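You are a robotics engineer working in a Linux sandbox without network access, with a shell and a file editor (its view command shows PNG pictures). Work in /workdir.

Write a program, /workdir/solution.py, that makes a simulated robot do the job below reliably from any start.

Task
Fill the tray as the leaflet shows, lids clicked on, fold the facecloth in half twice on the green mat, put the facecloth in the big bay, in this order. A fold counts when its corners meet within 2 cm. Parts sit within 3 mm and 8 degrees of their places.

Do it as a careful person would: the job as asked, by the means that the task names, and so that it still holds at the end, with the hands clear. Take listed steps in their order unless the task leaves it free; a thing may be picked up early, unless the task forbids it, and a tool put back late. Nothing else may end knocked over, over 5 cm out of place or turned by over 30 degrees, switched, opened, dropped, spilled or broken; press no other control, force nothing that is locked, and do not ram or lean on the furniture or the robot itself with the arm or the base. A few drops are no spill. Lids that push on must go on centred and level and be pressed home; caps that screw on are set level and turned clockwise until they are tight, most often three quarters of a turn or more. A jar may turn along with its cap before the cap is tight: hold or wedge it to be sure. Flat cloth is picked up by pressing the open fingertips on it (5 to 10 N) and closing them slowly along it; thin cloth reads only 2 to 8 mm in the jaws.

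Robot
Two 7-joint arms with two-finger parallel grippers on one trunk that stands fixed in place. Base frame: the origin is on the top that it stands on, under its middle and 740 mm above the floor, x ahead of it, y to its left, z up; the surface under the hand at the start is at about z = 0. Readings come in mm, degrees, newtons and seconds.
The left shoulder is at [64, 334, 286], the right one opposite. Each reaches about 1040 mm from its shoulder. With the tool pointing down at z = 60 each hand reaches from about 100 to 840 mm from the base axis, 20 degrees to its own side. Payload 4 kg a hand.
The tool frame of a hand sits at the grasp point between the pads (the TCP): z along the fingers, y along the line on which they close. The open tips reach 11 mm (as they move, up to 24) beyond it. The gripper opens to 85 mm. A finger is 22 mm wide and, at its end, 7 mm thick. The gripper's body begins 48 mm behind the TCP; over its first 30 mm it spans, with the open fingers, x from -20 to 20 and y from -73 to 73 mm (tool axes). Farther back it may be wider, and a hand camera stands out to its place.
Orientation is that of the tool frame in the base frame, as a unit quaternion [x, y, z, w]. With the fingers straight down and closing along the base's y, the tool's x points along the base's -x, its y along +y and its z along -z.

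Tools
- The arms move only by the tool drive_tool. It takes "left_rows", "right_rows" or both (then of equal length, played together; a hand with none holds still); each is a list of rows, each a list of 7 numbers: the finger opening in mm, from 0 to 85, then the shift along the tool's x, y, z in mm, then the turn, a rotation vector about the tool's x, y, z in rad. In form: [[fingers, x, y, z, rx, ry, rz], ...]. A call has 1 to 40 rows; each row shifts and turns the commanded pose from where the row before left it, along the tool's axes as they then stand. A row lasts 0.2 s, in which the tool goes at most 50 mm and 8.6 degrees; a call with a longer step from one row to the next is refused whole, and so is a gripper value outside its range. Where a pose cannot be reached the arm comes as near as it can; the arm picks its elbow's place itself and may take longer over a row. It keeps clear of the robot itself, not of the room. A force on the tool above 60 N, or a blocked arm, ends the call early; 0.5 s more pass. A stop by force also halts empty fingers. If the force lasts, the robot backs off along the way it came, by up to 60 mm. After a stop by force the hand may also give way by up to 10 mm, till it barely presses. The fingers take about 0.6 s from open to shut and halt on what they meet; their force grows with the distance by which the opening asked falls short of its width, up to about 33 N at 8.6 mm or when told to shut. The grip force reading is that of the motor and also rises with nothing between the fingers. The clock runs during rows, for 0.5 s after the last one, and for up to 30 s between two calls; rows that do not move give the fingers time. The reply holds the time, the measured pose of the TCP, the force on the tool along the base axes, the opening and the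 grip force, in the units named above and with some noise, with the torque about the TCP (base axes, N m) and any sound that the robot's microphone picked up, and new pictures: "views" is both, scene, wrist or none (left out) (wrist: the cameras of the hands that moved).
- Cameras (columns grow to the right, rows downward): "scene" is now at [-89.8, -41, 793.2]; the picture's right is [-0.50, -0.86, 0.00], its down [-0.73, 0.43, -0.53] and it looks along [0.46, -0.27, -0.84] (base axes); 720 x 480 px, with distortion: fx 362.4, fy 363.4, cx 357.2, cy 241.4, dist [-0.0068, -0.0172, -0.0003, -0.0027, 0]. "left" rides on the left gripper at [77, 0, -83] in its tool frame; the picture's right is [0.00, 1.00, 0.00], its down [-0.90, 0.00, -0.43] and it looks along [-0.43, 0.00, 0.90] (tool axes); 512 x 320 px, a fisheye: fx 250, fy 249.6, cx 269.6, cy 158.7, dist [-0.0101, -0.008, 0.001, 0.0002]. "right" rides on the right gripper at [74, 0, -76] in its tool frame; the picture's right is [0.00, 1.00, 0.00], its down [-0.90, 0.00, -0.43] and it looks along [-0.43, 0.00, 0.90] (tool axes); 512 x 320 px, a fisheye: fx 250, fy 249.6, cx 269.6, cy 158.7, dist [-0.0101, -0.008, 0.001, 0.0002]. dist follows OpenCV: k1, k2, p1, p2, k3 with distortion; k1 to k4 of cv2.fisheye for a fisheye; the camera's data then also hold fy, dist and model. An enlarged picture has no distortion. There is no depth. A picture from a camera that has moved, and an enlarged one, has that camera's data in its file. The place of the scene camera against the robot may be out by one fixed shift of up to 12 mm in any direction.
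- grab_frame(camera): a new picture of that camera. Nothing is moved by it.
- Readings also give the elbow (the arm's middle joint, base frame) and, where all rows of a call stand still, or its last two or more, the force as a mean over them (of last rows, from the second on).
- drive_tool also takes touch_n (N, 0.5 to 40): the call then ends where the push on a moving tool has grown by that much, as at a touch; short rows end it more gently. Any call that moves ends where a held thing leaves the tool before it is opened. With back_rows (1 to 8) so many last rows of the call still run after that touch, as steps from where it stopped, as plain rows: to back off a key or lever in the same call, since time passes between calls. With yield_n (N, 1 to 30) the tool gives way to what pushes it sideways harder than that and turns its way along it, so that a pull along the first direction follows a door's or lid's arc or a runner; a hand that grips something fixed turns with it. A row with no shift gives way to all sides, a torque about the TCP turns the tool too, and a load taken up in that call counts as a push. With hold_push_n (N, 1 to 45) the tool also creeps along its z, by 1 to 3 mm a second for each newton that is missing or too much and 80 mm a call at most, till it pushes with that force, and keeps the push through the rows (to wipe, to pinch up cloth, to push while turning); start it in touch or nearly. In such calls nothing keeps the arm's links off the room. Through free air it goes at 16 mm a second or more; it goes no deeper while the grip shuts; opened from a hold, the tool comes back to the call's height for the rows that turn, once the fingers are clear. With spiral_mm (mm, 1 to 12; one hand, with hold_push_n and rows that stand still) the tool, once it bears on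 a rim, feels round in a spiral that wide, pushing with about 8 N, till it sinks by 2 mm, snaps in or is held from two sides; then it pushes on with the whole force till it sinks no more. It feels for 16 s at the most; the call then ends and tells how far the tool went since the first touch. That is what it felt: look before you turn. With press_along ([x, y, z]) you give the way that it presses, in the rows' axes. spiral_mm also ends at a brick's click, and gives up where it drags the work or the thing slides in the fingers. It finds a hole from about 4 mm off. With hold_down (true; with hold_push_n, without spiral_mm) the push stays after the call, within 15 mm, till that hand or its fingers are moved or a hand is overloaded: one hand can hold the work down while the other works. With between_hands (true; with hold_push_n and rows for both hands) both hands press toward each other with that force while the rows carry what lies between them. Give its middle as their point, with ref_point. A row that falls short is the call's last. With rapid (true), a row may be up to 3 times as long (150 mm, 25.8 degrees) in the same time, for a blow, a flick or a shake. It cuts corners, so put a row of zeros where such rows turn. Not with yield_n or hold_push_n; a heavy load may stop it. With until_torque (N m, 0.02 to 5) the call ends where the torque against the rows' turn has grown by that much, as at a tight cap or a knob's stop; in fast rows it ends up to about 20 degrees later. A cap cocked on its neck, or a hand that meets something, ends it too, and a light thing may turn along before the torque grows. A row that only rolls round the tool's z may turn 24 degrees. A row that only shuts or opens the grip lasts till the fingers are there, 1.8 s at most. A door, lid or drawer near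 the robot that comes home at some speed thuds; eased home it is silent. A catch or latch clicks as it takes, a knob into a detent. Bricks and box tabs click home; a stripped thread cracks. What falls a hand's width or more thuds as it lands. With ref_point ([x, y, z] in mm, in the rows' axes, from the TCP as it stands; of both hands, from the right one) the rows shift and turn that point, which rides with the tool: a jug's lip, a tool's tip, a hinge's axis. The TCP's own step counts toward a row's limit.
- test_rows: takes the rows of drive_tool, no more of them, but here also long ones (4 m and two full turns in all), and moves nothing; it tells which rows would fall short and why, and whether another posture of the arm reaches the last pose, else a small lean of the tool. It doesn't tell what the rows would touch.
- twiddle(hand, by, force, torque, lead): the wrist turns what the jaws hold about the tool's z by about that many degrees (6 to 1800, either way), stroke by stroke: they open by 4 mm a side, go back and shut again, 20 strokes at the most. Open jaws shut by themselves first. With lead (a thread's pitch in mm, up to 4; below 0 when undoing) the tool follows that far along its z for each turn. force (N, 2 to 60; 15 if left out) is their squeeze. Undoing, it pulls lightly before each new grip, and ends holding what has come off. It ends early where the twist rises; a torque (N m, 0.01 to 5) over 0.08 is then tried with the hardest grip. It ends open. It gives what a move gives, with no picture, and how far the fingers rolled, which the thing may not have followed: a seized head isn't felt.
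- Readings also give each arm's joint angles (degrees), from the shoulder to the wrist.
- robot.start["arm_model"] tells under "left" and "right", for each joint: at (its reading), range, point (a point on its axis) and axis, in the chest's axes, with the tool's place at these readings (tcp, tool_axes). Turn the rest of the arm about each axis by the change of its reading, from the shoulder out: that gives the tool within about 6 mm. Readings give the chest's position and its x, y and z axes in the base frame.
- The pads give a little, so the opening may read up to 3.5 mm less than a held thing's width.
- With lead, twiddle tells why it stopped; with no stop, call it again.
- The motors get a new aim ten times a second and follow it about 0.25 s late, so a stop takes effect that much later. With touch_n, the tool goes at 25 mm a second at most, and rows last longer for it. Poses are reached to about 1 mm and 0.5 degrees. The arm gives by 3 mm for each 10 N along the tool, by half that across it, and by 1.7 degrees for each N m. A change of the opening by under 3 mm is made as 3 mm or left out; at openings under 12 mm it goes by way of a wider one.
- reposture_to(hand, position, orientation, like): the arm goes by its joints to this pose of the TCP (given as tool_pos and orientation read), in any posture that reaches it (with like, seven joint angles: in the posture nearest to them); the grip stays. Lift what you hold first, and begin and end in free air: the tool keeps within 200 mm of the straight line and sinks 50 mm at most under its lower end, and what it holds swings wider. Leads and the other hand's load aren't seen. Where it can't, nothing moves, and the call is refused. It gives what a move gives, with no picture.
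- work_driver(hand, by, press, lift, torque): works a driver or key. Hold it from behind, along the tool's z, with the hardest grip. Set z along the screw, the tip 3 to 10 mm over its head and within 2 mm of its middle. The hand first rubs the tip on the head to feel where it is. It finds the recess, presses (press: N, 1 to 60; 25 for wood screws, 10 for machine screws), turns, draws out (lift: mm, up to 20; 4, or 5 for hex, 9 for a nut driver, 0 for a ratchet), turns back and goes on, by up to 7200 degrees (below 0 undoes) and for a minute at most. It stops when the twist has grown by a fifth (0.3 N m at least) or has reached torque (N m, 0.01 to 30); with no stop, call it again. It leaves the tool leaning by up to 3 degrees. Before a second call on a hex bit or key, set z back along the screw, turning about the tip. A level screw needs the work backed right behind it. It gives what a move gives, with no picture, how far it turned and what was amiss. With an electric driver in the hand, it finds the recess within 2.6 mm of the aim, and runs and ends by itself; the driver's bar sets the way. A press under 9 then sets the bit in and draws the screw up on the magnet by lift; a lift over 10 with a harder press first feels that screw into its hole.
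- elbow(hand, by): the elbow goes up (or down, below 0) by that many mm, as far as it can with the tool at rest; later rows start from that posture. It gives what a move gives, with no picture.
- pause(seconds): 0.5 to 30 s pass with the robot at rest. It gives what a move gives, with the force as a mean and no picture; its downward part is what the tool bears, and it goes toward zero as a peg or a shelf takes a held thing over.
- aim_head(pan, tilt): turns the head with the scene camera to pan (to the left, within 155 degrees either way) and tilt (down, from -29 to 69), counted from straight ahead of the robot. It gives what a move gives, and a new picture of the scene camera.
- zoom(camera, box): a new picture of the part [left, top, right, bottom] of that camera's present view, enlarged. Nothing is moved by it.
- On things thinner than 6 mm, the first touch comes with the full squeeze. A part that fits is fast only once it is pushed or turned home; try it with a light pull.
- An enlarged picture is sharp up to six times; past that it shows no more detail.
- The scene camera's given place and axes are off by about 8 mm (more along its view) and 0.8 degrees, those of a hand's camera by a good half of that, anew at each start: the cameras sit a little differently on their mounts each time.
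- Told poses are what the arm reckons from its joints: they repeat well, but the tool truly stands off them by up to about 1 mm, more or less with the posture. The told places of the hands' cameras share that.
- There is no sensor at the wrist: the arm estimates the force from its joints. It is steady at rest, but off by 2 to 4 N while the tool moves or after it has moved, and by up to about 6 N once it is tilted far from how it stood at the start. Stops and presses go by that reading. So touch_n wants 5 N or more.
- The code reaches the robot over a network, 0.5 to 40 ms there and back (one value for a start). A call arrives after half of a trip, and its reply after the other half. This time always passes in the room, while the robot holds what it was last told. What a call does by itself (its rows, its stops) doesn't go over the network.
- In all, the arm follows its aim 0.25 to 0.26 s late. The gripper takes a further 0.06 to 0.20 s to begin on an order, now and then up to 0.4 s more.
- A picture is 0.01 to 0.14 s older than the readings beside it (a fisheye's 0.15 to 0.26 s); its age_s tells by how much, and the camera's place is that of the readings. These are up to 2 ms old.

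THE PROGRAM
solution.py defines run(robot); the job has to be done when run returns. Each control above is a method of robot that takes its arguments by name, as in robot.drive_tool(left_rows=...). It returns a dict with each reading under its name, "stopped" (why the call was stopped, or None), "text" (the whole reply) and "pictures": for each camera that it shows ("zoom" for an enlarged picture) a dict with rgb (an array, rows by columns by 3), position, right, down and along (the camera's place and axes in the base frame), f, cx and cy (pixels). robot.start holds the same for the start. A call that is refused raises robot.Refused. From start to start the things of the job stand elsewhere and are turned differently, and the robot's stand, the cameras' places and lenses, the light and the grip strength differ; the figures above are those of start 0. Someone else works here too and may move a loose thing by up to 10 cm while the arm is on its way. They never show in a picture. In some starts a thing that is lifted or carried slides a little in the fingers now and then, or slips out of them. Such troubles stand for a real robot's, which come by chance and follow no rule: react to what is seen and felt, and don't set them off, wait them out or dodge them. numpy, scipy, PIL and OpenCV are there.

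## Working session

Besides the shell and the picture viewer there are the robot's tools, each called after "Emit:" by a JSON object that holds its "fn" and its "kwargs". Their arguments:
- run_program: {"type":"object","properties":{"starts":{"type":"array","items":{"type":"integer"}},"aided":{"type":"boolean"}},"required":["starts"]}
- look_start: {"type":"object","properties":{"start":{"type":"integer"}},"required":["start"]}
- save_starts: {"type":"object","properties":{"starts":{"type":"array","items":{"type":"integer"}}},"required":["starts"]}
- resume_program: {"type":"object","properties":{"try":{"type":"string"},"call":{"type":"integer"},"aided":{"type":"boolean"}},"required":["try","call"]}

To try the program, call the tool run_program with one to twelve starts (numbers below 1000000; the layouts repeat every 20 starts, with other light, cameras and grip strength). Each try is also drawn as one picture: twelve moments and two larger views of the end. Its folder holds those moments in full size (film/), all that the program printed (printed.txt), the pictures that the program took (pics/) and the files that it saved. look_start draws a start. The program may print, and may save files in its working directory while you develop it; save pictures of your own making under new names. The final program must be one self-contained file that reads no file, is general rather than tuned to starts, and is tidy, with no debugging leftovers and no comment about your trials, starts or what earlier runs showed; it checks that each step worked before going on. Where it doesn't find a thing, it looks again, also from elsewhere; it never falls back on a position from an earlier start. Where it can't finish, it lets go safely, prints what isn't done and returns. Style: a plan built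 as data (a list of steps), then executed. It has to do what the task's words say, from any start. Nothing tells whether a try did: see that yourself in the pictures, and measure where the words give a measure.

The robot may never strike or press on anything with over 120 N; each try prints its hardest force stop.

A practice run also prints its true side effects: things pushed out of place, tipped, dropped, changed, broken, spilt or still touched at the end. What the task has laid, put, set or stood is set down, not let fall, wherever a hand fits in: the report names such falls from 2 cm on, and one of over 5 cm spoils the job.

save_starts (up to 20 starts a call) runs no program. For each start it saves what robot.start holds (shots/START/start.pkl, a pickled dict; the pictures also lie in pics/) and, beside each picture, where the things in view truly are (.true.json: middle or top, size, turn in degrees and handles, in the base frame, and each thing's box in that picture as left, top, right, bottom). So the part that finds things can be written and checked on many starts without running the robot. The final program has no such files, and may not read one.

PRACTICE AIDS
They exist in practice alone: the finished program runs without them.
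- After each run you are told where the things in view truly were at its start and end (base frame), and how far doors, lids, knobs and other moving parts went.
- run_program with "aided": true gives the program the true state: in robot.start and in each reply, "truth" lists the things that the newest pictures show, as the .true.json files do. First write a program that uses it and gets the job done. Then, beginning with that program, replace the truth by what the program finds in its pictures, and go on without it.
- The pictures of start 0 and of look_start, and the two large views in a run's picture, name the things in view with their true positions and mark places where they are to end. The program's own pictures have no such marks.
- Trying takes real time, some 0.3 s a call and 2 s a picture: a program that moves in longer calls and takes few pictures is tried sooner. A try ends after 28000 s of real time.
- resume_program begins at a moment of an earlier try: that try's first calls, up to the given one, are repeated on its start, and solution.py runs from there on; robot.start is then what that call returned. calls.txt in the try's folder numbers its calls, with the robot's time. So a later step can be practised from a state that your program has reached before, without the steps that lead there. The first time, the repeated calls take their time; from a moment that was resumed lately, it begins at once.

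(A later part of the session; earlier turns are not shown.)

```bash
cd /workdir && wc -l src/*
```

```text
   113 src/a_base.py
   113 src/a_pictures.py
   200 src/b_robot.py
   291 src/c_shapes.py
   327 src/d_fit.py
   319 src/e_bench.py
   408 src/f_parts.py
   633 src/g_cloth.py
    65 src/h_plan.py
  2469 total
```

```bash
cd /workdir && cat src/g_cloth.py
```

```text
# ---------------------------------------------------------------- seeing the cloth

PINK = (0.26, -0.04)
CLOTH_SIDE = 300.0
CORNERS_MEET = 19.0


def largest_outline(mask):
    outlines = cv2.findContours(mask, cv2.RETR_EXTERNAL, cv2.CHAIN_APPROX_NONE)[0]
    return max(outlines, key=cv2.contourArea, default=np.zeros((1, 1, 2), np.int32))[:, 0]


def box_round(points):
    """The smallest rectangle round these points: its pose, turned by 45 degrees at most, and its size."""
    (x, y), size, angle = cv2.minAreaRect(np.float32(points[:, :2]))
    return standing(x, y, 0, wrap(angle, 90)), np.array(size if abs(wrap(angle, 180)) < 45 else size[::-1])


@dataclass
class Tip:
    """A point that sticks out of the outline, the way inward, its likeness to a corner and its place on the outline."""
    at: np.ndarray
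    inward: np.ndarray
    squareness: float
    mark: float


class Spread:
    """The cloth's outline as seen from above, in the mat's frame, on a map with a cell for each millimetre."""
    HALF = 450

    def __init__(self, bench, views, level=3.0):
        cells = np.stack(np.meshgrid(*[np.arange(-self.HALF, self.HALF)] * 2), -1)
        ground = bench.poses[MAT] @ np.insert(cells.astype(float), 2, level, -1)
        on_mat = np.all(np.abs(cells) < MAT.shape.size[:2] / 2 - 6, -1)
        pink, pale, shown = np.zeros((3, *on_mat.shape))
        for view in views:
            clear = open_pixels(view).copy()
            for shape, pose in (*view.other_hand, *((t.shape, bench.poses[t]) for t in (MAST, ARM_FOOT, LEAFLET))):
                clear &= ~silhouette(view, shape, pose, 2)
            red, yellow, light = np.moveaxis(tint_map(view), 2, 0)
            layers = np.dstack([(red > PINK[0]) & (yellow < PINK[1] + 0.15 * red), (red > -0.1) & (light > -0.5), clear])
            seen = sample((layers & clear[..., None]).astype(np.float32), view.project(ground))
            pink, pale, shown = pink + seen[..., 0], pale + seen[..., 1], shown + seen[..., 2]
        pink = cv2.morphologyEx(np.uint8(pink > 0.55 * shown), cv2.MORPH_OPEN, disc(1))
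        striped = (pale > 0.55 * shown) & on_mat & (cv2.dilate(pink, disc(14)) > 0)
        bridged = (cv2.morphologyEx(pink, cv2.MORPH_CLOSE, disc(16)) > 0) & ~on_mat
        mask = cv2.morphologyEx(np.uint8((pink > 0) | striped | bridged), cv2.MORPH_CLOSE, disc(3))
        outline = largest_outline(mask)
        self.area = cv2.contourArea(outline)
        self.outline = np.insert(outline.astype(float) - self.HALF, 2, 0, -1)
        self.sure = cv2.erode(np.uint8(shown > 0.9), disc(5))[outline[:, 1], outline[:, 0]] > 0
        smooth = ndimage.gaussian_filter1d(self.outline, 3, axis=0, mode="wrap")
        self.marks = np.linalg.norm(smooth - np.roll(smooth, 1, 0), axis=1).cumsum()

    def run_from(self, index, way, first=8, last=45):
        """The straight line through a stretch of the outline: a point, its direction and the stretch's waviness."""
        points = self.outline[(index + way * np.arange(first, last)) % len(self.outline)]
        _, sizes, directions = np.linalg.svd(points - points.mean(0), full_matrices=False)
        return points.mean(0), directions[0] * np.sign(directions[0] @ (points[-1] - points[0])), sizes[1] / 6

    def tips(self):
        before, after = (unit(np.roll(self.outline, k, 0) - self.outline) for k in (22, -22))
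        sharp = (1 + np.sum(before * after, 1)) * (np.cross(before, after)[:, 2] > 0) * self.sure
        sharp = ndimage.gaussian_filter1d(sharp, 2, mode="wrap")
        found = []
        for index in np.flatnonzero((sharp == ndimage.maximum_filter1d(sharp, 35, mode="wrap")) & (sharp > 0.15)):
            (p, one, wavy), (q, two, other_wavy) = (self.run_from(index, way) for way in (-1, 1))
            angle, at = np.degrees(np.arccos(np.clip(one @ two, -1, 1))), self.outline[index]
            crossing = p + one * np.linalg.lstsq(np.column_stack([one, -two]), q - p, rcond=None)[0][0]
            flaws = [(angle - 88) / 20, max(wavy, other_wavy) / 2, norm(crossing - at) / 7]
            found.append(Tip(crossing if flaws[2] < 1 else at, unit(before[index] + after[index]),
                             float(np.exp(-0.5 * np.sum(np.square(flaws)))), self.marks[index]))
        return found

    def hem(self, side=1):
        """The two corners, left first, of a whole edge that lies bare on the far (1) or near (-1) side; or None."""
        best, pair = 0.2, None
        for first, second in itertools.permutations(self.tips, 2):
            span, length = second.at - first.at, (second.mark - first.mark) % self.marks[-1]
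            square = min(first.inward @ toward(heading(span) - 45), second.inward @ toward(heading(span) - 135))
            if (abs(length - CLOTH_SIDE) < 40 and norm(span) > 0.85 * length and abs(heading(span * side)) < 55
                    and square > 0.82 and min(first.squareness, second.squareness) > best):
                best, pair = min(first.squareness, second.squareness), (first, second)[::side]
        return pair

    def rough_hem(self):
        """The two far tips, left first, of a cloth that lies mostly open; or None."""
        if self.area < 0.6 * CLOTH_SIDE ** 2 or not self.tips:
            return None
        left, right = (self.trailing(way)[0] for way in (135, 45))
        return (left, right) if 210 < norm(right.at - left.at) < 320 and abs(heading(right.at - left.at)) < 55 else None

    def trailing(self, way):
        """The tips, first those that lie farthest this way."""
        return sorted(self.tips, key=lambda tip: -tip.at @ toward(way) - 25 * tip.squareness)

    def beside(self, tip, distance):
        """The two points of the outline at this distance from a tip, the near one first."""
        points = []
        for mark in np.array([tip.mark - distance, tip.mark + distance]) % self.marks[-1]:
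            index = np.searchsorted(self.marks, mark)
            points.append(Tip(self.outline[index], toward(heading(self.run_from(index, 1, -20, 20)[1]) - 90), 0, mark))
        return sorted(points, key=lambda point: point.at[1])

    def tip_near(self, point):
        return min(self.tips, key=lambda tip: norm(tip.at - point) - 40 * tip.squareness, default=None)

    def extent(self, corner, way, beside):
        """Where the cloth begins and ends along a way from a corner, a little to one side of that line."""
        along, aside = np.array([way, beside]) @ (self.outline - corner).T
        ends = [along[(np.abs(aside - np.percentile(aside, 10) - 28) < 10) & half] for half in (along < 75, along > 75)]
        return [float(np.median(end)) if len(end) else np.nan for end in ends]

    def box(self):
        return box_round(self.outline)


def find_mat(bench):
    """Finds the mat as the largest green patch that has a mat's measures."""
    hand, tray = bench.rig.left, bench.poses[TRAY]
    for point in ([-330, 70, 390], [-300, 20, 450], [-400, 120, 450], [-280, 160, 450]):
        view = bench.look_from(hand, tray @ point, tray.yaw + 90)
        outline = largest_outline(cv2.morphologyEx(np.uint8(paint_map(view, "mat") > 0.3), cv2.MORPH_CLOSE, disc(2)))
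        pose, size = box_round(tray.inverse @ view.on_level(outline, 0))
        log('mat', size, terr(bench.rig, MAT, tray @ pose))
        if np.abs(size - MAT.shape.size[:2]).max() < 25:
            bench.poses[MAT] = tray @ pose
            return
    raise StepFailed("the green mat was not found")


def watch_cloth(bench, hand, level=3.0):
    """Looks down on the mat."""
    mat = bench.poses[MAT]
    hand.fingers = 85.0
    point = [-20 if hand is bench.rig.left else 80, 75, 390]
    spread = Spread(bench, [bench.look_from(hand, mat @ point, mat.yaw + 90)], level)
    log('  see', show_spread(bench, spread))
    return spread


def edge_inset(bench, view, corner, way, beside):
    """How far from the outline's corner, along a way, the innermost layer's edge shows as a dark line."""
    depths, lengths, slopes = np.arange(-3, 85, 0.5), np.arange(-20.0, 20), np.linspace(-0.4, 0.4, 17)
    offsets = depths[:, None, None] + slopes[:, None] * lengths
    points = bench.poses[MAT] @ (corner + offsets[..., None] * way + (lengths[:, None] + 42) * beside)
    red = sample(np.log(view.rgb[..., 0].astype(np.float32) + 8), view.project(points))
    red = ndimage.gaussian_filter1d(red.reshape(len(depths), len(slopes), 2, -1).mean(-1), 1, axis=0)
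    darkness = (np.minimum(red[:-12], red[12:]) - red[6:-6]).min(-1)
    best = darkness.max(1)
    lines = np.flatnonzero((best > 0.03) & (best == ndimage.maximum_filter1d(best, 13)))
    log('   lines', [(int(depths[k + 6]), round(float(best[k]), 2)) for k in lines])
    return max((depths[k + 6] - 20 * slopes[darkness[k].argmax()] for k in lines), default=0.0)


@dataclass
class OpenCorner:
    """Where the lowest layer's corner lies under a fold, the ways from it to the fold's spine and along the hem,
    and how far it is from the spine."""
    at: np.ndarray
    to_spine: np.ndarray
    along_hem: np.ndarray
    depth: float = None


def corner_gap(bench, hand, corner, level):
    """Measures how far the layers' corners lie apart. Once its depth is known, the corner is found from the spine."""
    mat, ways = bench.poses[MAT], np.array([corner.to_spine, corner.along_hem])
    hand.fingers = 85.0
    bench.travel(hand, hand.leaned(mat @ (corner.at - ways.sum(0) * 70 + [0, -80, 300]), mat.yaw + 90))
    view = hand.look(mat @ (corner.at + ways.sum(0) * 65), 125)
    spread = Spread(bench, [view], level)
    (hem, spine), (side, other_side) = spread.extent(corner.at, *ways), spread.extent(corner.at, *ways[::-1])
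    outer = corner.at + [hem, side] @ ways
    if not np.isfinite([*outer, spine]).all():
        return np.inf
    corner.depth = corner.depth or spine
    overhang = spine - hem - corner.depth
    insets = [edge_inset(bench, view, at_height(outer, level + 3), *order) for order in (ways, ways[::-1])]
    corner.at = outer + corner.to_spine * overhang
    log('  gap', hand.side, 'hem %.0f side %.0f length %.0f width %.0f depth %.0f over %.0f' % (hem, side, spine - hem, other_side - side, corner.depth, overhang), np.array(insets), cloth_truth(bench))
    return float(np.hypot(max(abs(overhang), insets[0]), insets[1]))


# ---------------------------------------------------------------- handling the cloth

PINCH = 48.0
ONE_LAYER = 7.0
TO_TIPS = Pose((0, 0, 24))


def fingertips(bench, hand):
    return bench.poses[MAT].inverse @ (hand.pose @ TO_TIPS.at)


def facing_of(bench, hand):
    return wrap(split_axes(hand.pose.axes)[0] - bench.poses[MAT].yaw)


def arm_room(bench, hand, pose):
    """Above 0 where the arm reaches the pose and the hand is well clear of the right arm's foot."""
    room = hand.slack(pose) - 6
    for shape in (hand.wrist, gripper_shape(40)):
        if room > 0:
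            room = min(room, gap_between(shape, pose, ARM_FOOT.shape, bench.poses[ARM_FOOT], 31) - 30)
    return room


def holding_pose(bench, hand, point, facing):
    """The most upright pose with the fingertips at this point of the mat's frame."""
    mat = bench.poses[MAT]
    ways = hand.outward(mat @ point) + 180, bench.rig.right.outward(mat @ point)
    poses = [Pose(mat @ point, hand_axes(mat.yaw + facing, lean, way)) @ TO_TIPS.inverse
             for lean in range(0, 53, 4) for way in ways]
    room = functools.partial(arm_room, bench, hand)
    return next((pose for pose in poses if room(pose) > 0), None) or max(poses, key=room)


def pinching_pose(bench, hand, point, way, opening, slant=0):
    """The handiest pose with one fingertip at a point of the mat's frame and the other this way from it; or None."""
    mat = bench.poses[MAT]
    options = []
    for flip, lean in itertools.product((-90, 90), range(-32, 33, 4)):
        facing = mat.yaw + way + flip
        axes = turn(toward(mat.yaw + way - 90) * np.radians(slant)) @ hand_axes(facing, lean, facing)
        pose = Pose(mat @ (point + toward(way) * opening / 2), axes) @ TO_TIPS.inverse
        options.append((abs(lean) + 0.1 * abs(wrap(way + flip - 20)), pose))
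    for _, pose in sorted(options, key=lambda option: option[0]):
        ends = [pose, pose.raised(60), pose.shifted(toward(mat.yaw + way) * opening / 2)]
        if all(arm_room(bench, hand, end) > 0 and hand.gap_to_other(end) > 22 for end in ends) and all(
                bench.hand_gap(hand, pose.raised(12), width, [MAT], 6) > 5 for width in (opening, opening / 2, 0)):
            return pose
    return None


def pinch(bench, hand, point, ways, opening=PINCH, slant=0):
    """Presses the open fingertips on the cloth and draws the one at `point` to the other; None if out of reach."""
    for way in ways:
        pose = pinching_pose(bench, hand, point, way, opening, slant)
        if pose:
            break
    else:
        return None
    hand.fingers = opening
    hand.move(*plan_route(bench, hand, pose.raised(60), None), pose.raised(16))
    if norm(hand.pose.at - pose.raised(16).at) > 8:
        back_away(bench, hand)
        return None
    hand.move(pose.raised(-6), speed=SLOW, touch_n=6)
    log('  touch', fingertips(bench, hand)[2], hand.force[2])
    rows = round(opening / 4)
    step = toward(bench.poses[MAT].yaw + way) @ pose.axes * (opening - 4) / 2 / rows
    closing = [[width, *step, 0, 0, 0] for width in np.linspace(opening, 0, rows + 1)[1:]]
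    hand.fingers = 0.0
    bench.rig.drive({hand: [[opening] + [0] * 6] * 2 + closing + [[0] * 7] * 2},
                    hold_push_n=7, press_along=(-UP @ pose.axes).tolist())
    log('  pinch', hand.side, point[:2], 'way %.0f face %.0f lean %.0f' % (way, facing_of(bench, hand), 180 - pose.tilt), 'z %.1f' % fingertips(bench, hand)[2], 'w', hand.width, cloth_truth(bench))
    if not holds_cloth(hand):
        let_go(hand)
    return holds_cloth(hand)


def holds_cloth(hand):
    return hand.fingers == 0 and hand.width > 1.2


def let_go(*hands):
    """Opens the fingers only a little while they are low, so that they drag nothing."""
    rig = hands[0].rig
    rig.drive({hand: [[width] + [0] * 6 for width in (16, 24, 24)] for hand in hands})
    for height, opening in ((20, 24.0), (50, 60.0)):
        for hand in hands:
            hand.fingers = opening
        rig.move({hand: [hand.pose.raised(height)] for hand in hands}, CARRYING)


def back_away(bench, hand):
    """Draws a hand that the robot has halted near the other arm away from it."""
    hand.shift(toward(hand.other.outward(hand.pose.at)) * 50 + UP * 40, speed=STEADY)


def park(bench, hand):
    point = (355, 0, 240) if hand is bench.rig.right else (-250, 275, 260)
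    if norm(fingertips(bench, hand) - point) > 20:
        bench.travel(hand, holding_pose(bench, hand, point, 30), rest=0)
    hand.tuck_elbow()


def lead(bench, ways, facings, speed=STEADY, **options):
    """Leads the fingertips of hands that hold the cloth through points of the mat's frame."""
    paths = {hand: [holding_pose(bench, hand, *stop) for stop in zip(way, np.broadcast_to(facing, len(way)))]
< truncated lines 296-332 >
...its corners as little as they can; returns how they face."""
    rig, line = bench.rig, hand_line(bench)
    hands, shares = (rig.left, rig.right), np.array([0.15, 0.45, 0.75, 1, 1])
    middle, gap = fingertips(bench, rig.left) + line / 2, rig.left.gap_to_other(rig.left.pose)
    middles = middle + ([20, across, 0] - middle) * shares[:, None] ** 2
    middles[:, 2] = 140, 240, 300, max(height, 300), height
    halves = np.array([toward(heading(line) * (1 - share)) * span / 2 for share in shares])
    ways, now = dict(zip(hands, (middles - halves, middles + halves))), [facing_of(bench, hand) for hand in hands]
    wished = np.array([wrap(now[0] - heading(line)), right_facing])
    now = [facing - 360 * round((facing - bench.poses[MAT].inverse.yaw - hand.outward(hand.pose.at)) / 360)
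           for hand, facing in zip(hands, now)]

    def turns(ends):
        return [start + (end - start) * shares for start, end in zip(now, ends)]

    def is_clear(ends):
        poses = (map(functools.partial(holding_pose, bench, hand), ways[hand], facings)
                 for hand, facings in zip(hands, turns(ends)))
        return all(rig.left.gap_to_other(*pair) > min(gap - 6, 18) for pair in zip(*poses))

    options = sorted(itertools.product(range(-90, 91, 30), range(-60, 61, 30)), key=lambda ends: norm(wrap(ends - wished)))
    facings = next(filter(is_clear, options), (90, 0))
    lead(bench, ways, turns(facings), 170)
    return facings


def lay_out(bench, height, right_facing):
    """Draws the cloth taut between both hands and lays it toward the robot, so that its lowest corners trail."""
    rig, far = bench.rig, far_limit(bench)
    facings = hang_between(bench, float(np.clip(norm(hand_line(bench)) - 4, 175, 320)), far, height, right_facing)
    lead(bench, side_by_side(rig, 335, [(far, height)]), facings, SLOW, touch_n=5)
    log('  lay', facings[0], norm(hand_line(bench)), facings, rig.left.force, rig.right.force)
    span = max(norm(hand_line(bench)) - 16, 175)
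    lead(bench, side_by_side(rig, span, [(far - 15, height - 8), (0, height - 140), (-15, 85)]), facings, 180)


def pinch_tip(bench, hand, tips):
    """Pinches the first of these tips that the hand reaches; tells whether it then holds the cloth, or None."""
    for tip in tips:
        side = np.copysign(1, wrap(heading(fingertips(bench, hand.other) - tip.at) - heading(tip.inward)))
        caught = pinch(bench, hand, tip.at + tip.inward * 17, heading(tip.inward) - side * np.array([42, -42, 20, -20, 0]))
        if caught is not None:
            return caught
    return None


def take_corner(bench, spread):
    """Gets one of the cloth's own corners into the right hand: one that lies bare, or else the one that trails when
    the left hand draws the cloth out."""
    left, right, way = bench.rig.left, bench.rig.right, 150
    bare = [tip for tip in spread.trailing(60) if tip.squareness > 0.75]
    if bare and spread.area > 0.3 * CLOTH_SIDE ** 2:
        park(bench, left)
        if pinch_tip(bench, right, bare):
            if right.width < ONE_LAYER:
                return
            let_go(right)
        spread = None
    for _ in range(7):
        park(bench, right)
        tips, spread = (spread or watch_cloth(bench, left)).trailing(way), None
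        if not pinch_tip(bench, left, tips):
            way += 80
            continue
        way = draw_out(bench, left)
        caught = any(pinch_tip(bench, right, watch_cloth(bench, right).trailing(way)[:1]) for _ in range(2))
        let_go(left)
        park(bench, left)
        if caught:
            return
    raise StepFailed("no corner of the facecloth could be caught")


def open_cloth(bench, spread):
    """The right hand keeps a corner. The left takes an edge, and then the corner that trails: a neighbour of the first."""
    left, right = bench.rig.left, bench.rig.right
    take_corner(bench, spread)
    way, by_edge = draw_out(bench, right), True
    for _ in range(4):
        spread = watch_cloth(bench, left)
        tips = spread.trailing(way)
        if tips and by_edge:
            tips = [*spread.beside(tips[0], 100), *spread.beside(tips[0], 60)]
        caught = pinch_tip(bench, left, tips if by_edge else tips[:2])
        if caught is None:
            way, by_edge = draw_out(bench, right), True
        elif caught:
            lay_out(bench, *((240, -60) if by_edge else (290, 60)))
            if not by_edge:
                break
            let_go(left)
            way, by_edge = 70, False
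    let_go(*filter(holds_cloth, (left, right)))


def put_cloth_down(bench):
    """After a slip or a halt: lowers what the hands still hold toward the middle of the mat and lets it go."""
    hands = [hand for hand in (bench.rig.left, bench.rig.right) if holds_cloth(hand)]
    for hand in {bench.rig.left, bench.rig.right}.difference(hands):
        hand.fingers = 60.0
        park(bench, hand)
    if hands:
        shift = [20, 60, 70] - np.mean([fingertips(bench, hand) for hand in hands], 0)
        with contextlib.suppress(Slipped):
            lead(bench, {hand: [fingertips(bench, hand) + shift] for hand in hands},
                 [facing_of(bench, hand) for hand in hands])
        let_go(*hands)


def take_hem(bench, corners, inset, opening, slant):
    """Pinches a hem at both corners; tells whether both hands hold it."""
    for hand, corner, other in zip((bench.rig.left, bench.rig.right), corners, corners[::-1]):
        side = np.copysign(1, wrap(heading(corner.inward) - heading(other.at - corner.at)))
        way = heading(corner.inward) + side * 45
        point = corner.at + toward(way) * inset + toward(way - side * 90) * 16
        if not pinch(bench, hand, point, [way, way - side * 20], opening, slant):
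            if holds_cloth(hand.other):
                let_go(hand.other)
            return False
    return True


def lay_away(bench):
    """Lays a held hem down on the far side, so that the other one lies bare on the near side."""
    rig, span, far = bench.rig, norm(hand_line(bench)) + 2, far_limit(bench) - 25
    facings = hang_between(bench, span, -10, 264)
    if span < 255:
        lead(bench, side_by_side(rig, 275, [(-10, 264)]), facings, SLOW, touch_n=5)
        span = max(span, norm(hand_line(bench)) - 10)
    lead(bench, side_by_side(rig, span, [(far, 257 - 0.7 * far), (far, 80)]), facings, 180)
    let_go(rig.left, rig.right)


def see_corner(bench, hand, expected, inward):
    """Looks past a hand that holds the cloth for a corner that lies on the mat; returns its place or None."""
    tip = Spread(bench, [hand.look(bench.poses[MAT] @ (expected + inward * 50), 120)]).tip_near(expected)
    log('  corner', hand.side, tip and tip.at[:2], cloth_truth(bench))
    return tip.at if tip and norm(tip.at - expected) < 50 else None


def see_hem(bench, hem):
    """Both hands' cameras find the hem that lies about here; returns its frame or None."""
    ends = [see_corner(bench, hand, hem @ [side * CLOTH_SIDE / 2, 0, 0], toward(hem.yaw - 90 - side * 30))
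            for hand, side in ((bench.rig.left, -1), (bench.rig.right, 1))]
    if any(end is None for end in ends) or abs(norm(ends[1] - ends[0]) - CLOTH_SIDE) > 12:
        return None
    return standing(*np.mean(ends, 0), heading(ends[1] - ends[0]))


def fold_hem_over(bench):
    """Lays half of the cloth down and brings the held corners onto the other two; returns those, or None."""
    rig, hands = bench.rig, (bench.rig.left, bench.rig.right)
    span, far = norm(hand_line(bench)) + 2, min(far_limit(bench), 162)
    facings = hang_between(bench, span, far, 277)
    lead(bench, side_by_side(rig, span, [(-23, 130)]), facings, 180, rest=1)
    hem = max(hand.width for hand in hands) < ONE_LAYER and see_hem(bench, standing(20, far - 10))
    if not hem:
        lead(bench, side_by_side(rig, span, [(-23, 80)]), facings)
        let_go(*hands)
        return None
    for way in ([(-130, 102), (-85, 66), (-58, 34)], [(-43, 22)], [(-40, 18)]):
        lead(bench, side_by_side(rig, span, way, hem @ standing(-6.5, 0)), [hem.yaw] * 2, CARRYING, rest=1)
        hem = see_hem(bench, hem) or hem
    let_go(*hands)
    return [OpenCorner(hem @ [side * CLOTH_SIDE / 2, 0, 0], -hem.axes[:, 1], -side * hem.axes[:, 0]) for side in (-1, 1)]


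def smooth_strip(bench, corners):
    """Lifts the once folded cloth by its spine and lays it down again, which takes out humps and flaps."""
    rig = bench.rig
    spine = standing(*np.mean([c.at + c.to_spine * c.depth for c in corners], 0), heading(corners[0].along_hem))
    if all(pinch(bench, hand, spine @ [x, -6, 0], [spine.yaw + 90], 40, 8) for hand, x in ((rig.left, -118), (rig.right, 118))):
        span, end = norm(hand_line(bench)), standing(20, 20)
        facings = [facing_of(bench, hand) - spine.yaw for hand in (rig.left, rig.right)]
        for way, frame in (([(37, 50), (97, 115)], spine), ([(75, 85), (25, 14)], end)):
            lead(bench, side_by_side(rig, span, way, frame), facings, CARRYING)
        for corner, side in zip(corners, (-1, 1)):
            corner.at = end @ [side * CLOTH_SIDE / 2, corner.depth, 0]
            corner.to_spine, corner.along_hem = toward(-90), -side * toward(0)
    if holds_cloth(rig.left):
        let_go(*filter(holds_cloth, (rig.left, rig.right)))


def corners_meet(bench, corners, level, smooth, limits):
    """Whether the corners meet within the first limit or, after smoothing the cloth, within the second."""
    def gap():
        return max(corner_gap(bench, *pair, level) for pair in zip((bench.rig.left, bench.rig.right), corners))

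    first = gap()
    log('GAP', level, first, true_gap(bench))
    if first <= limits[0] or not np.isfinite(first):
        return first <= limits[0]
    smooth(bench, corners)
    second = gap()
    log('SMOOTHED', level, second, true_gap(bench))
    return second <= limits[1]


def fetch_cloth(bench):
    """Takes a cloth that was folded or stowed amiss by its top layer, and draws it out over the mat."""
    right, mat = bench.rig.right, bench.poses[MAT]
    park(bench, bench.rig.left)
    for _ in range(3):
        right.fingers = 85.0
        middle = Spread(bench, [bench.look_from(right, mat @ [150, 70, 420], mat.yaw + 90)], 15).outline.mean(0)
        for point in middle + sorted(grid(30, 30), key=norm):
            point[2] = BIG_BAY.at[2] * bench.is_over_tray(mat @ point)
            caught = pinch(bench, right, point, [0, 90], 30)
            if caught is not None:
                break
        if caught:
            draw_out(bench, right)
            let_go(right)
            return


def first_fold(bench):
    """Works the cloth open till a hem lies bare on the far side, then on the near side, and folds that one over."""
    if bench.open_corners:
        fetch_cloth(bench)
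    bare = rough = 0
    for _ in range(30):
        park(bench, bench.rig.right)
        spread = watch_cloth(bench, bench.rig.left)
        bench.rig.left.tuck_elbow()
        hem = bare and spread.hem(bare)
        if not hem and rough < 2:
            hem, bare, rough = spread.rough_hem(), 1, rough + 1
        log('stage', rough, bare if hem else 0, save(bench, 'stage'), *[h.reading('joint angles').round() for h in (bench.rig.left, bench.rig.right)])
        try:
            if not hem or not take_hem(bench, hem, *((14, 44, 0) if bare > 0 else (-3, 46, 2))):
                open_cloth(bench, watch_cloth(bench, bench.rig.left) if hem else spread)
                bare, rough = 1, 0
            elif bare > 0:
                lay_away(bench)
                bare = -1
            else:
                bench.open_corners = fold_hem_over(bench)
                if bench.open_corners and corners_meet(bench, bench.open_corners, 6, smooth_strip, (13, 17)):
                    return
                bare = 0 if bench.open_corners else 1
        except Slipped:
            put_cloth_down(bench)
            bare = 0
    raise StepFailed("the first fold did not come right")


def take_spine(bench, corner):
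    """Pinches the twice folded cloth at the middle of its spine; returns that place, with x pointing out of the cloth."""
    spine = standing(*(corner.at + corner.to_spine * corner.depth + corner.along_hem * 76)[:2], 0,
                     heading(corner.to_spine))
    park(bench, bench.rig.left)
    if not pinch(bench, bench.rig.right, spine @ [8, 0, 0], [spine.yaw + 180], 46, 12):
        raise Slipped
    return spine


def smooth_square(bench, corners):
    """Lifts the twice folded cloth by its spine and lays it down again, which lets flaps fall open."""
    right, spine = bench.rig.right, take_spine(bench, corners[0])
    for way in ([(-35, 0, 40), (-55, 0, 80)], [(-5, 0, 50), (45, 0, 14)]):
        lead(bench, {right: spine @ way}, [facing_of(bench, right)], CARRYING)
    let_go(right)
    park(bench, right)
    corners[0].at = corners[0].at + corners[0].to_spine * 68


def second_fold(bench):
    """The right hand takes the right end of the strip and lays it on the left one."""
    right, (start, end) = bench.rig.right, (corner.at for corner in bench.open_corners)
    hem = standing(*start, heading(end - start))
    length = norm(end - start)
    park(bench, bench.rig.left)
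    if not pinch(bench, right, hem @ [length + 2, -60, 0], [hem.yaw + 180], 52, 5):
        raise Slipped
    facing = facing_of(bench, right)
    for way in ([(length - 66, 50), (length - 110, 94), (150, 106), (96, 77)], [(56.5, 34)]):
        lead(bench, {right: hem @ [(x, -60, z) for x, z in way]}, [facing], CARRYING, rest=1)
        start = see_corner(bench, right, hem.at, toward(hem.yaw - 20))
        hem = hem if start is None else standing(*start, hem.yaw)
    let_go(right)
    park(bench, right)
    bench.open_corners = [OpenCorner(hem.at, hem.axes[:, 0], -hem.axes[:, 1])]
    if not corners_meet(bench, bench.open_corners, 12, smooth_square, (17, 18)):
        raise StepFailed("the corners of the second fold do not meet")


def stow_cloth(bench):
    """Draws the folded cloth by its spine over the tray's wall into the big bay."""
    right, corner = bench.rig.right, bench.open_corners[0]
    spine, bay = take_spine(bench, corner), bench.poses[MAT].inverse @ bench.poses[TRAY] @ BIG_BAY
    way = [spine @ (-15, 0, 35), *(bay @ [(-150, 0, 45), (-60, 0, 45), (35, 0, 42), (52, 0, 16)])]
    lead(bench, {right: way}, [90 + bay.yaw], CARRYING)
    let_go(right)
    corner.at, corner.to_spine, corner.along_hem = bay @ (-74, 78, -8), bay.axes[:, 0], -bay.axes[:, 1]
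    gap = corner_gap(bench, right, corner, 20)
    outline = bay.inverse @ Spread(bench, [right.look(bench.poses[MAT] @ bay.at, 170)], 28).outline
    log('STOWED', gap, true_gap(bench), outline.min(0), outline.max(0))
    if np.any(np.abs(outline[:, :2]) > BIG_BAY_SIZE / 2 + 8):
        raise StepFailed("the facecloth does not lie within the big bay")
    if gap > CORNERS_MEET:
        raise StepFailed("the facecloth's corners do not meet in the big bay")
```

```bash
cd /workdir && sed -n 290,336p src/g_cloth.py; cat src/h_plan.py
```

```text
    hand.tuck_elbow()


def lead(bench, ways, facings, speed=STEADY, **options):
    """Leads the fingertips of hands that hold the cloth through points of the mat's frame."""
    paths = {hand: [holding_pose(bench, hand, *stop) for stop in zip(way, np.broadcast_to(facing, len(way)))]
             for (hand, way), facing in zip(ways.items(), facings)}
    bench.rig.move(paths, speed, **options)
    log('  led', *[(h.width, int(norm(h.pose.at - paths[h][-1].at))) for h in ways], cloth_truth(bench))
    halted = "touch_n" not in options and any(norm(hand.pose.at - paths[hand][-1].at) > 45 for hand in ways)
    if halted or not all(holds_cloth(hand) for hand in ways):
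        raise Slipped


def side_by_side(rig, span, way, frame=standing(20, 0)):
    """The points for both hands to follow a way of (y, z) points across the mat, this far apart."""
    return {hand: frame @ [(side * span / 2, y, z) for y, z in way] for hand, side in ((rig.left, -1), (rig.right, 1))}


def hand_line(bench):
    return fingertips(bench, bench.rig.right) - fingertips(bench, bench.rig.left)


def far_limit(bench):
    """How far across the mat the cloth may lie without touching the leaflet."""
    foot = bench.poses[MAT].inverse @ bench.poses[LEAFLET] @ LEAFLET.shape.cloud
    return float(foot[np.abs(foot[:, 0]) < 190, 1].min(initial=210)) - 5


def draw_out(bench, hand):
    """Lifts the cloth with one hand and lays it out so that its lowest corner trails; returns the way that it points."""
    if hand is bench.rig.left:
        facing, lift, way = 20, [(60, 90, 400), (225, 70, 425)], [(140, 85, 310), (-235, 215, 40)]
    else:
        facing, lift, way = -10, [(20, 100, 410), (-110, 150, 410)], [(110, 30, 235), (190, -10, 90)]
    lead(bench, {hand: [at_height(fingertips(bench, hand), 180), *lift]}, [facing], FAST)
    lead(bench, {hand: way}, [facing], 180)
    return heading(np.subtract(*way))


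def hang_between(bench, span, across, height, right_facing=0):
    """Lifts the cloth with both hands, swinging them round each other, till it hangs free at this place across the mat.
    The hands twist its corners as little as they can; returns how they face."""
    rig, line = bench.rig, hand_line(bench)
    hands, shares = (rig.left, rig.right), np.array([0.15, 0.45, 0.75, 1, 1])
    middle, gap = fingertips(bench, rig.left) + line / 2, rig.left.gap_to_other(rig.left.pose)
    middles = middle + ([20, across, 0] - middle) * shares[:, None] ** 2


# ---------------------------------------------------------------- the plan

@dataclass(frozen=True)
class Step:
    """If its action fails, the plan goes on from `back` steps before it, `retries` times at most."""
    name: str
    action: object
    back: int = 0
    retries: int = 1


def clear_hands(bench):
    """Sets down what the hands still hold, and takes them away from the work."""
    hand = bench.rig.right
    if MAT in bench.poses:
        put_cloth_down(bench)
        for either in (hand, hand.other):
            park(bench, either)
        return
    if hand.width > hand.fingers + 1.5:
        hand.move(Pose(at_height(hand.pose.at, 25), hand.pose.axes), speed=SLOW, touch_n=6)
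        hand.set_fingers(min(hand.width + 12, 85))
    hand.move(hand.drawn_in(Pose(at_height(hand.pose.at, 240), hand.pose.axes)), speed=STEADY)


PLAN = [
    Step("find the tray", find_tray),
    Step("find the leaflet", find_leaflet),
    Step("find the parts", find_parts),
    Step("set the left camera on the tray", post_watcher),
    *(Step(f"put the {seat.part.name} in its place", functools.partial(put_in_place, seat=seat)) for seat in SEATS),
    Step("check the filled tray", check_tray),
    Step("find the green mat", find_mat),
    Step("fold the facecloth in half", first_fold),
    Step("fold it in half again", second_fold, back=1, retries=4),
    Step("find the big bay", check_tray),
    Step("put the facecloth in the big bay", stow_cloth, back=3, retries=3),
    Step("check the packed tray", check_tray),
]


def run(robot):
    bench = Bench(Rig(robot))
    failures, done = [0] * len(PLAN), 0
    while done < len(PLAN):
        step = PLAN[done]
        try:
            log('STEP', step.name, NCALL[0], bench.rig.readings['t'], time.time() - T0, save(bench, step.name), TAG.__setitem__(0, step.name))
            step.action(bench)
            done += 1
        except StepFailed as reason:
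            print(f"Could not {step.name}: {reason}.")
            log('FAILED', reason)
            failures[done] += 1
            if failures[done] > step.retries:
                break
            done -= step.back
            with contextlib.suppress(StepFailed):
                clear_hands(bench)
    with contextlib.suppress(StepFailed):
        clear_hands(bench)
    print("Not done: " + "; ".join(step.name for step in PLAN[done:]) + "." if PLAN[done:] else "The job is done.")
    log('END', bench.rig.readings['t'], time.time() - T0)
```

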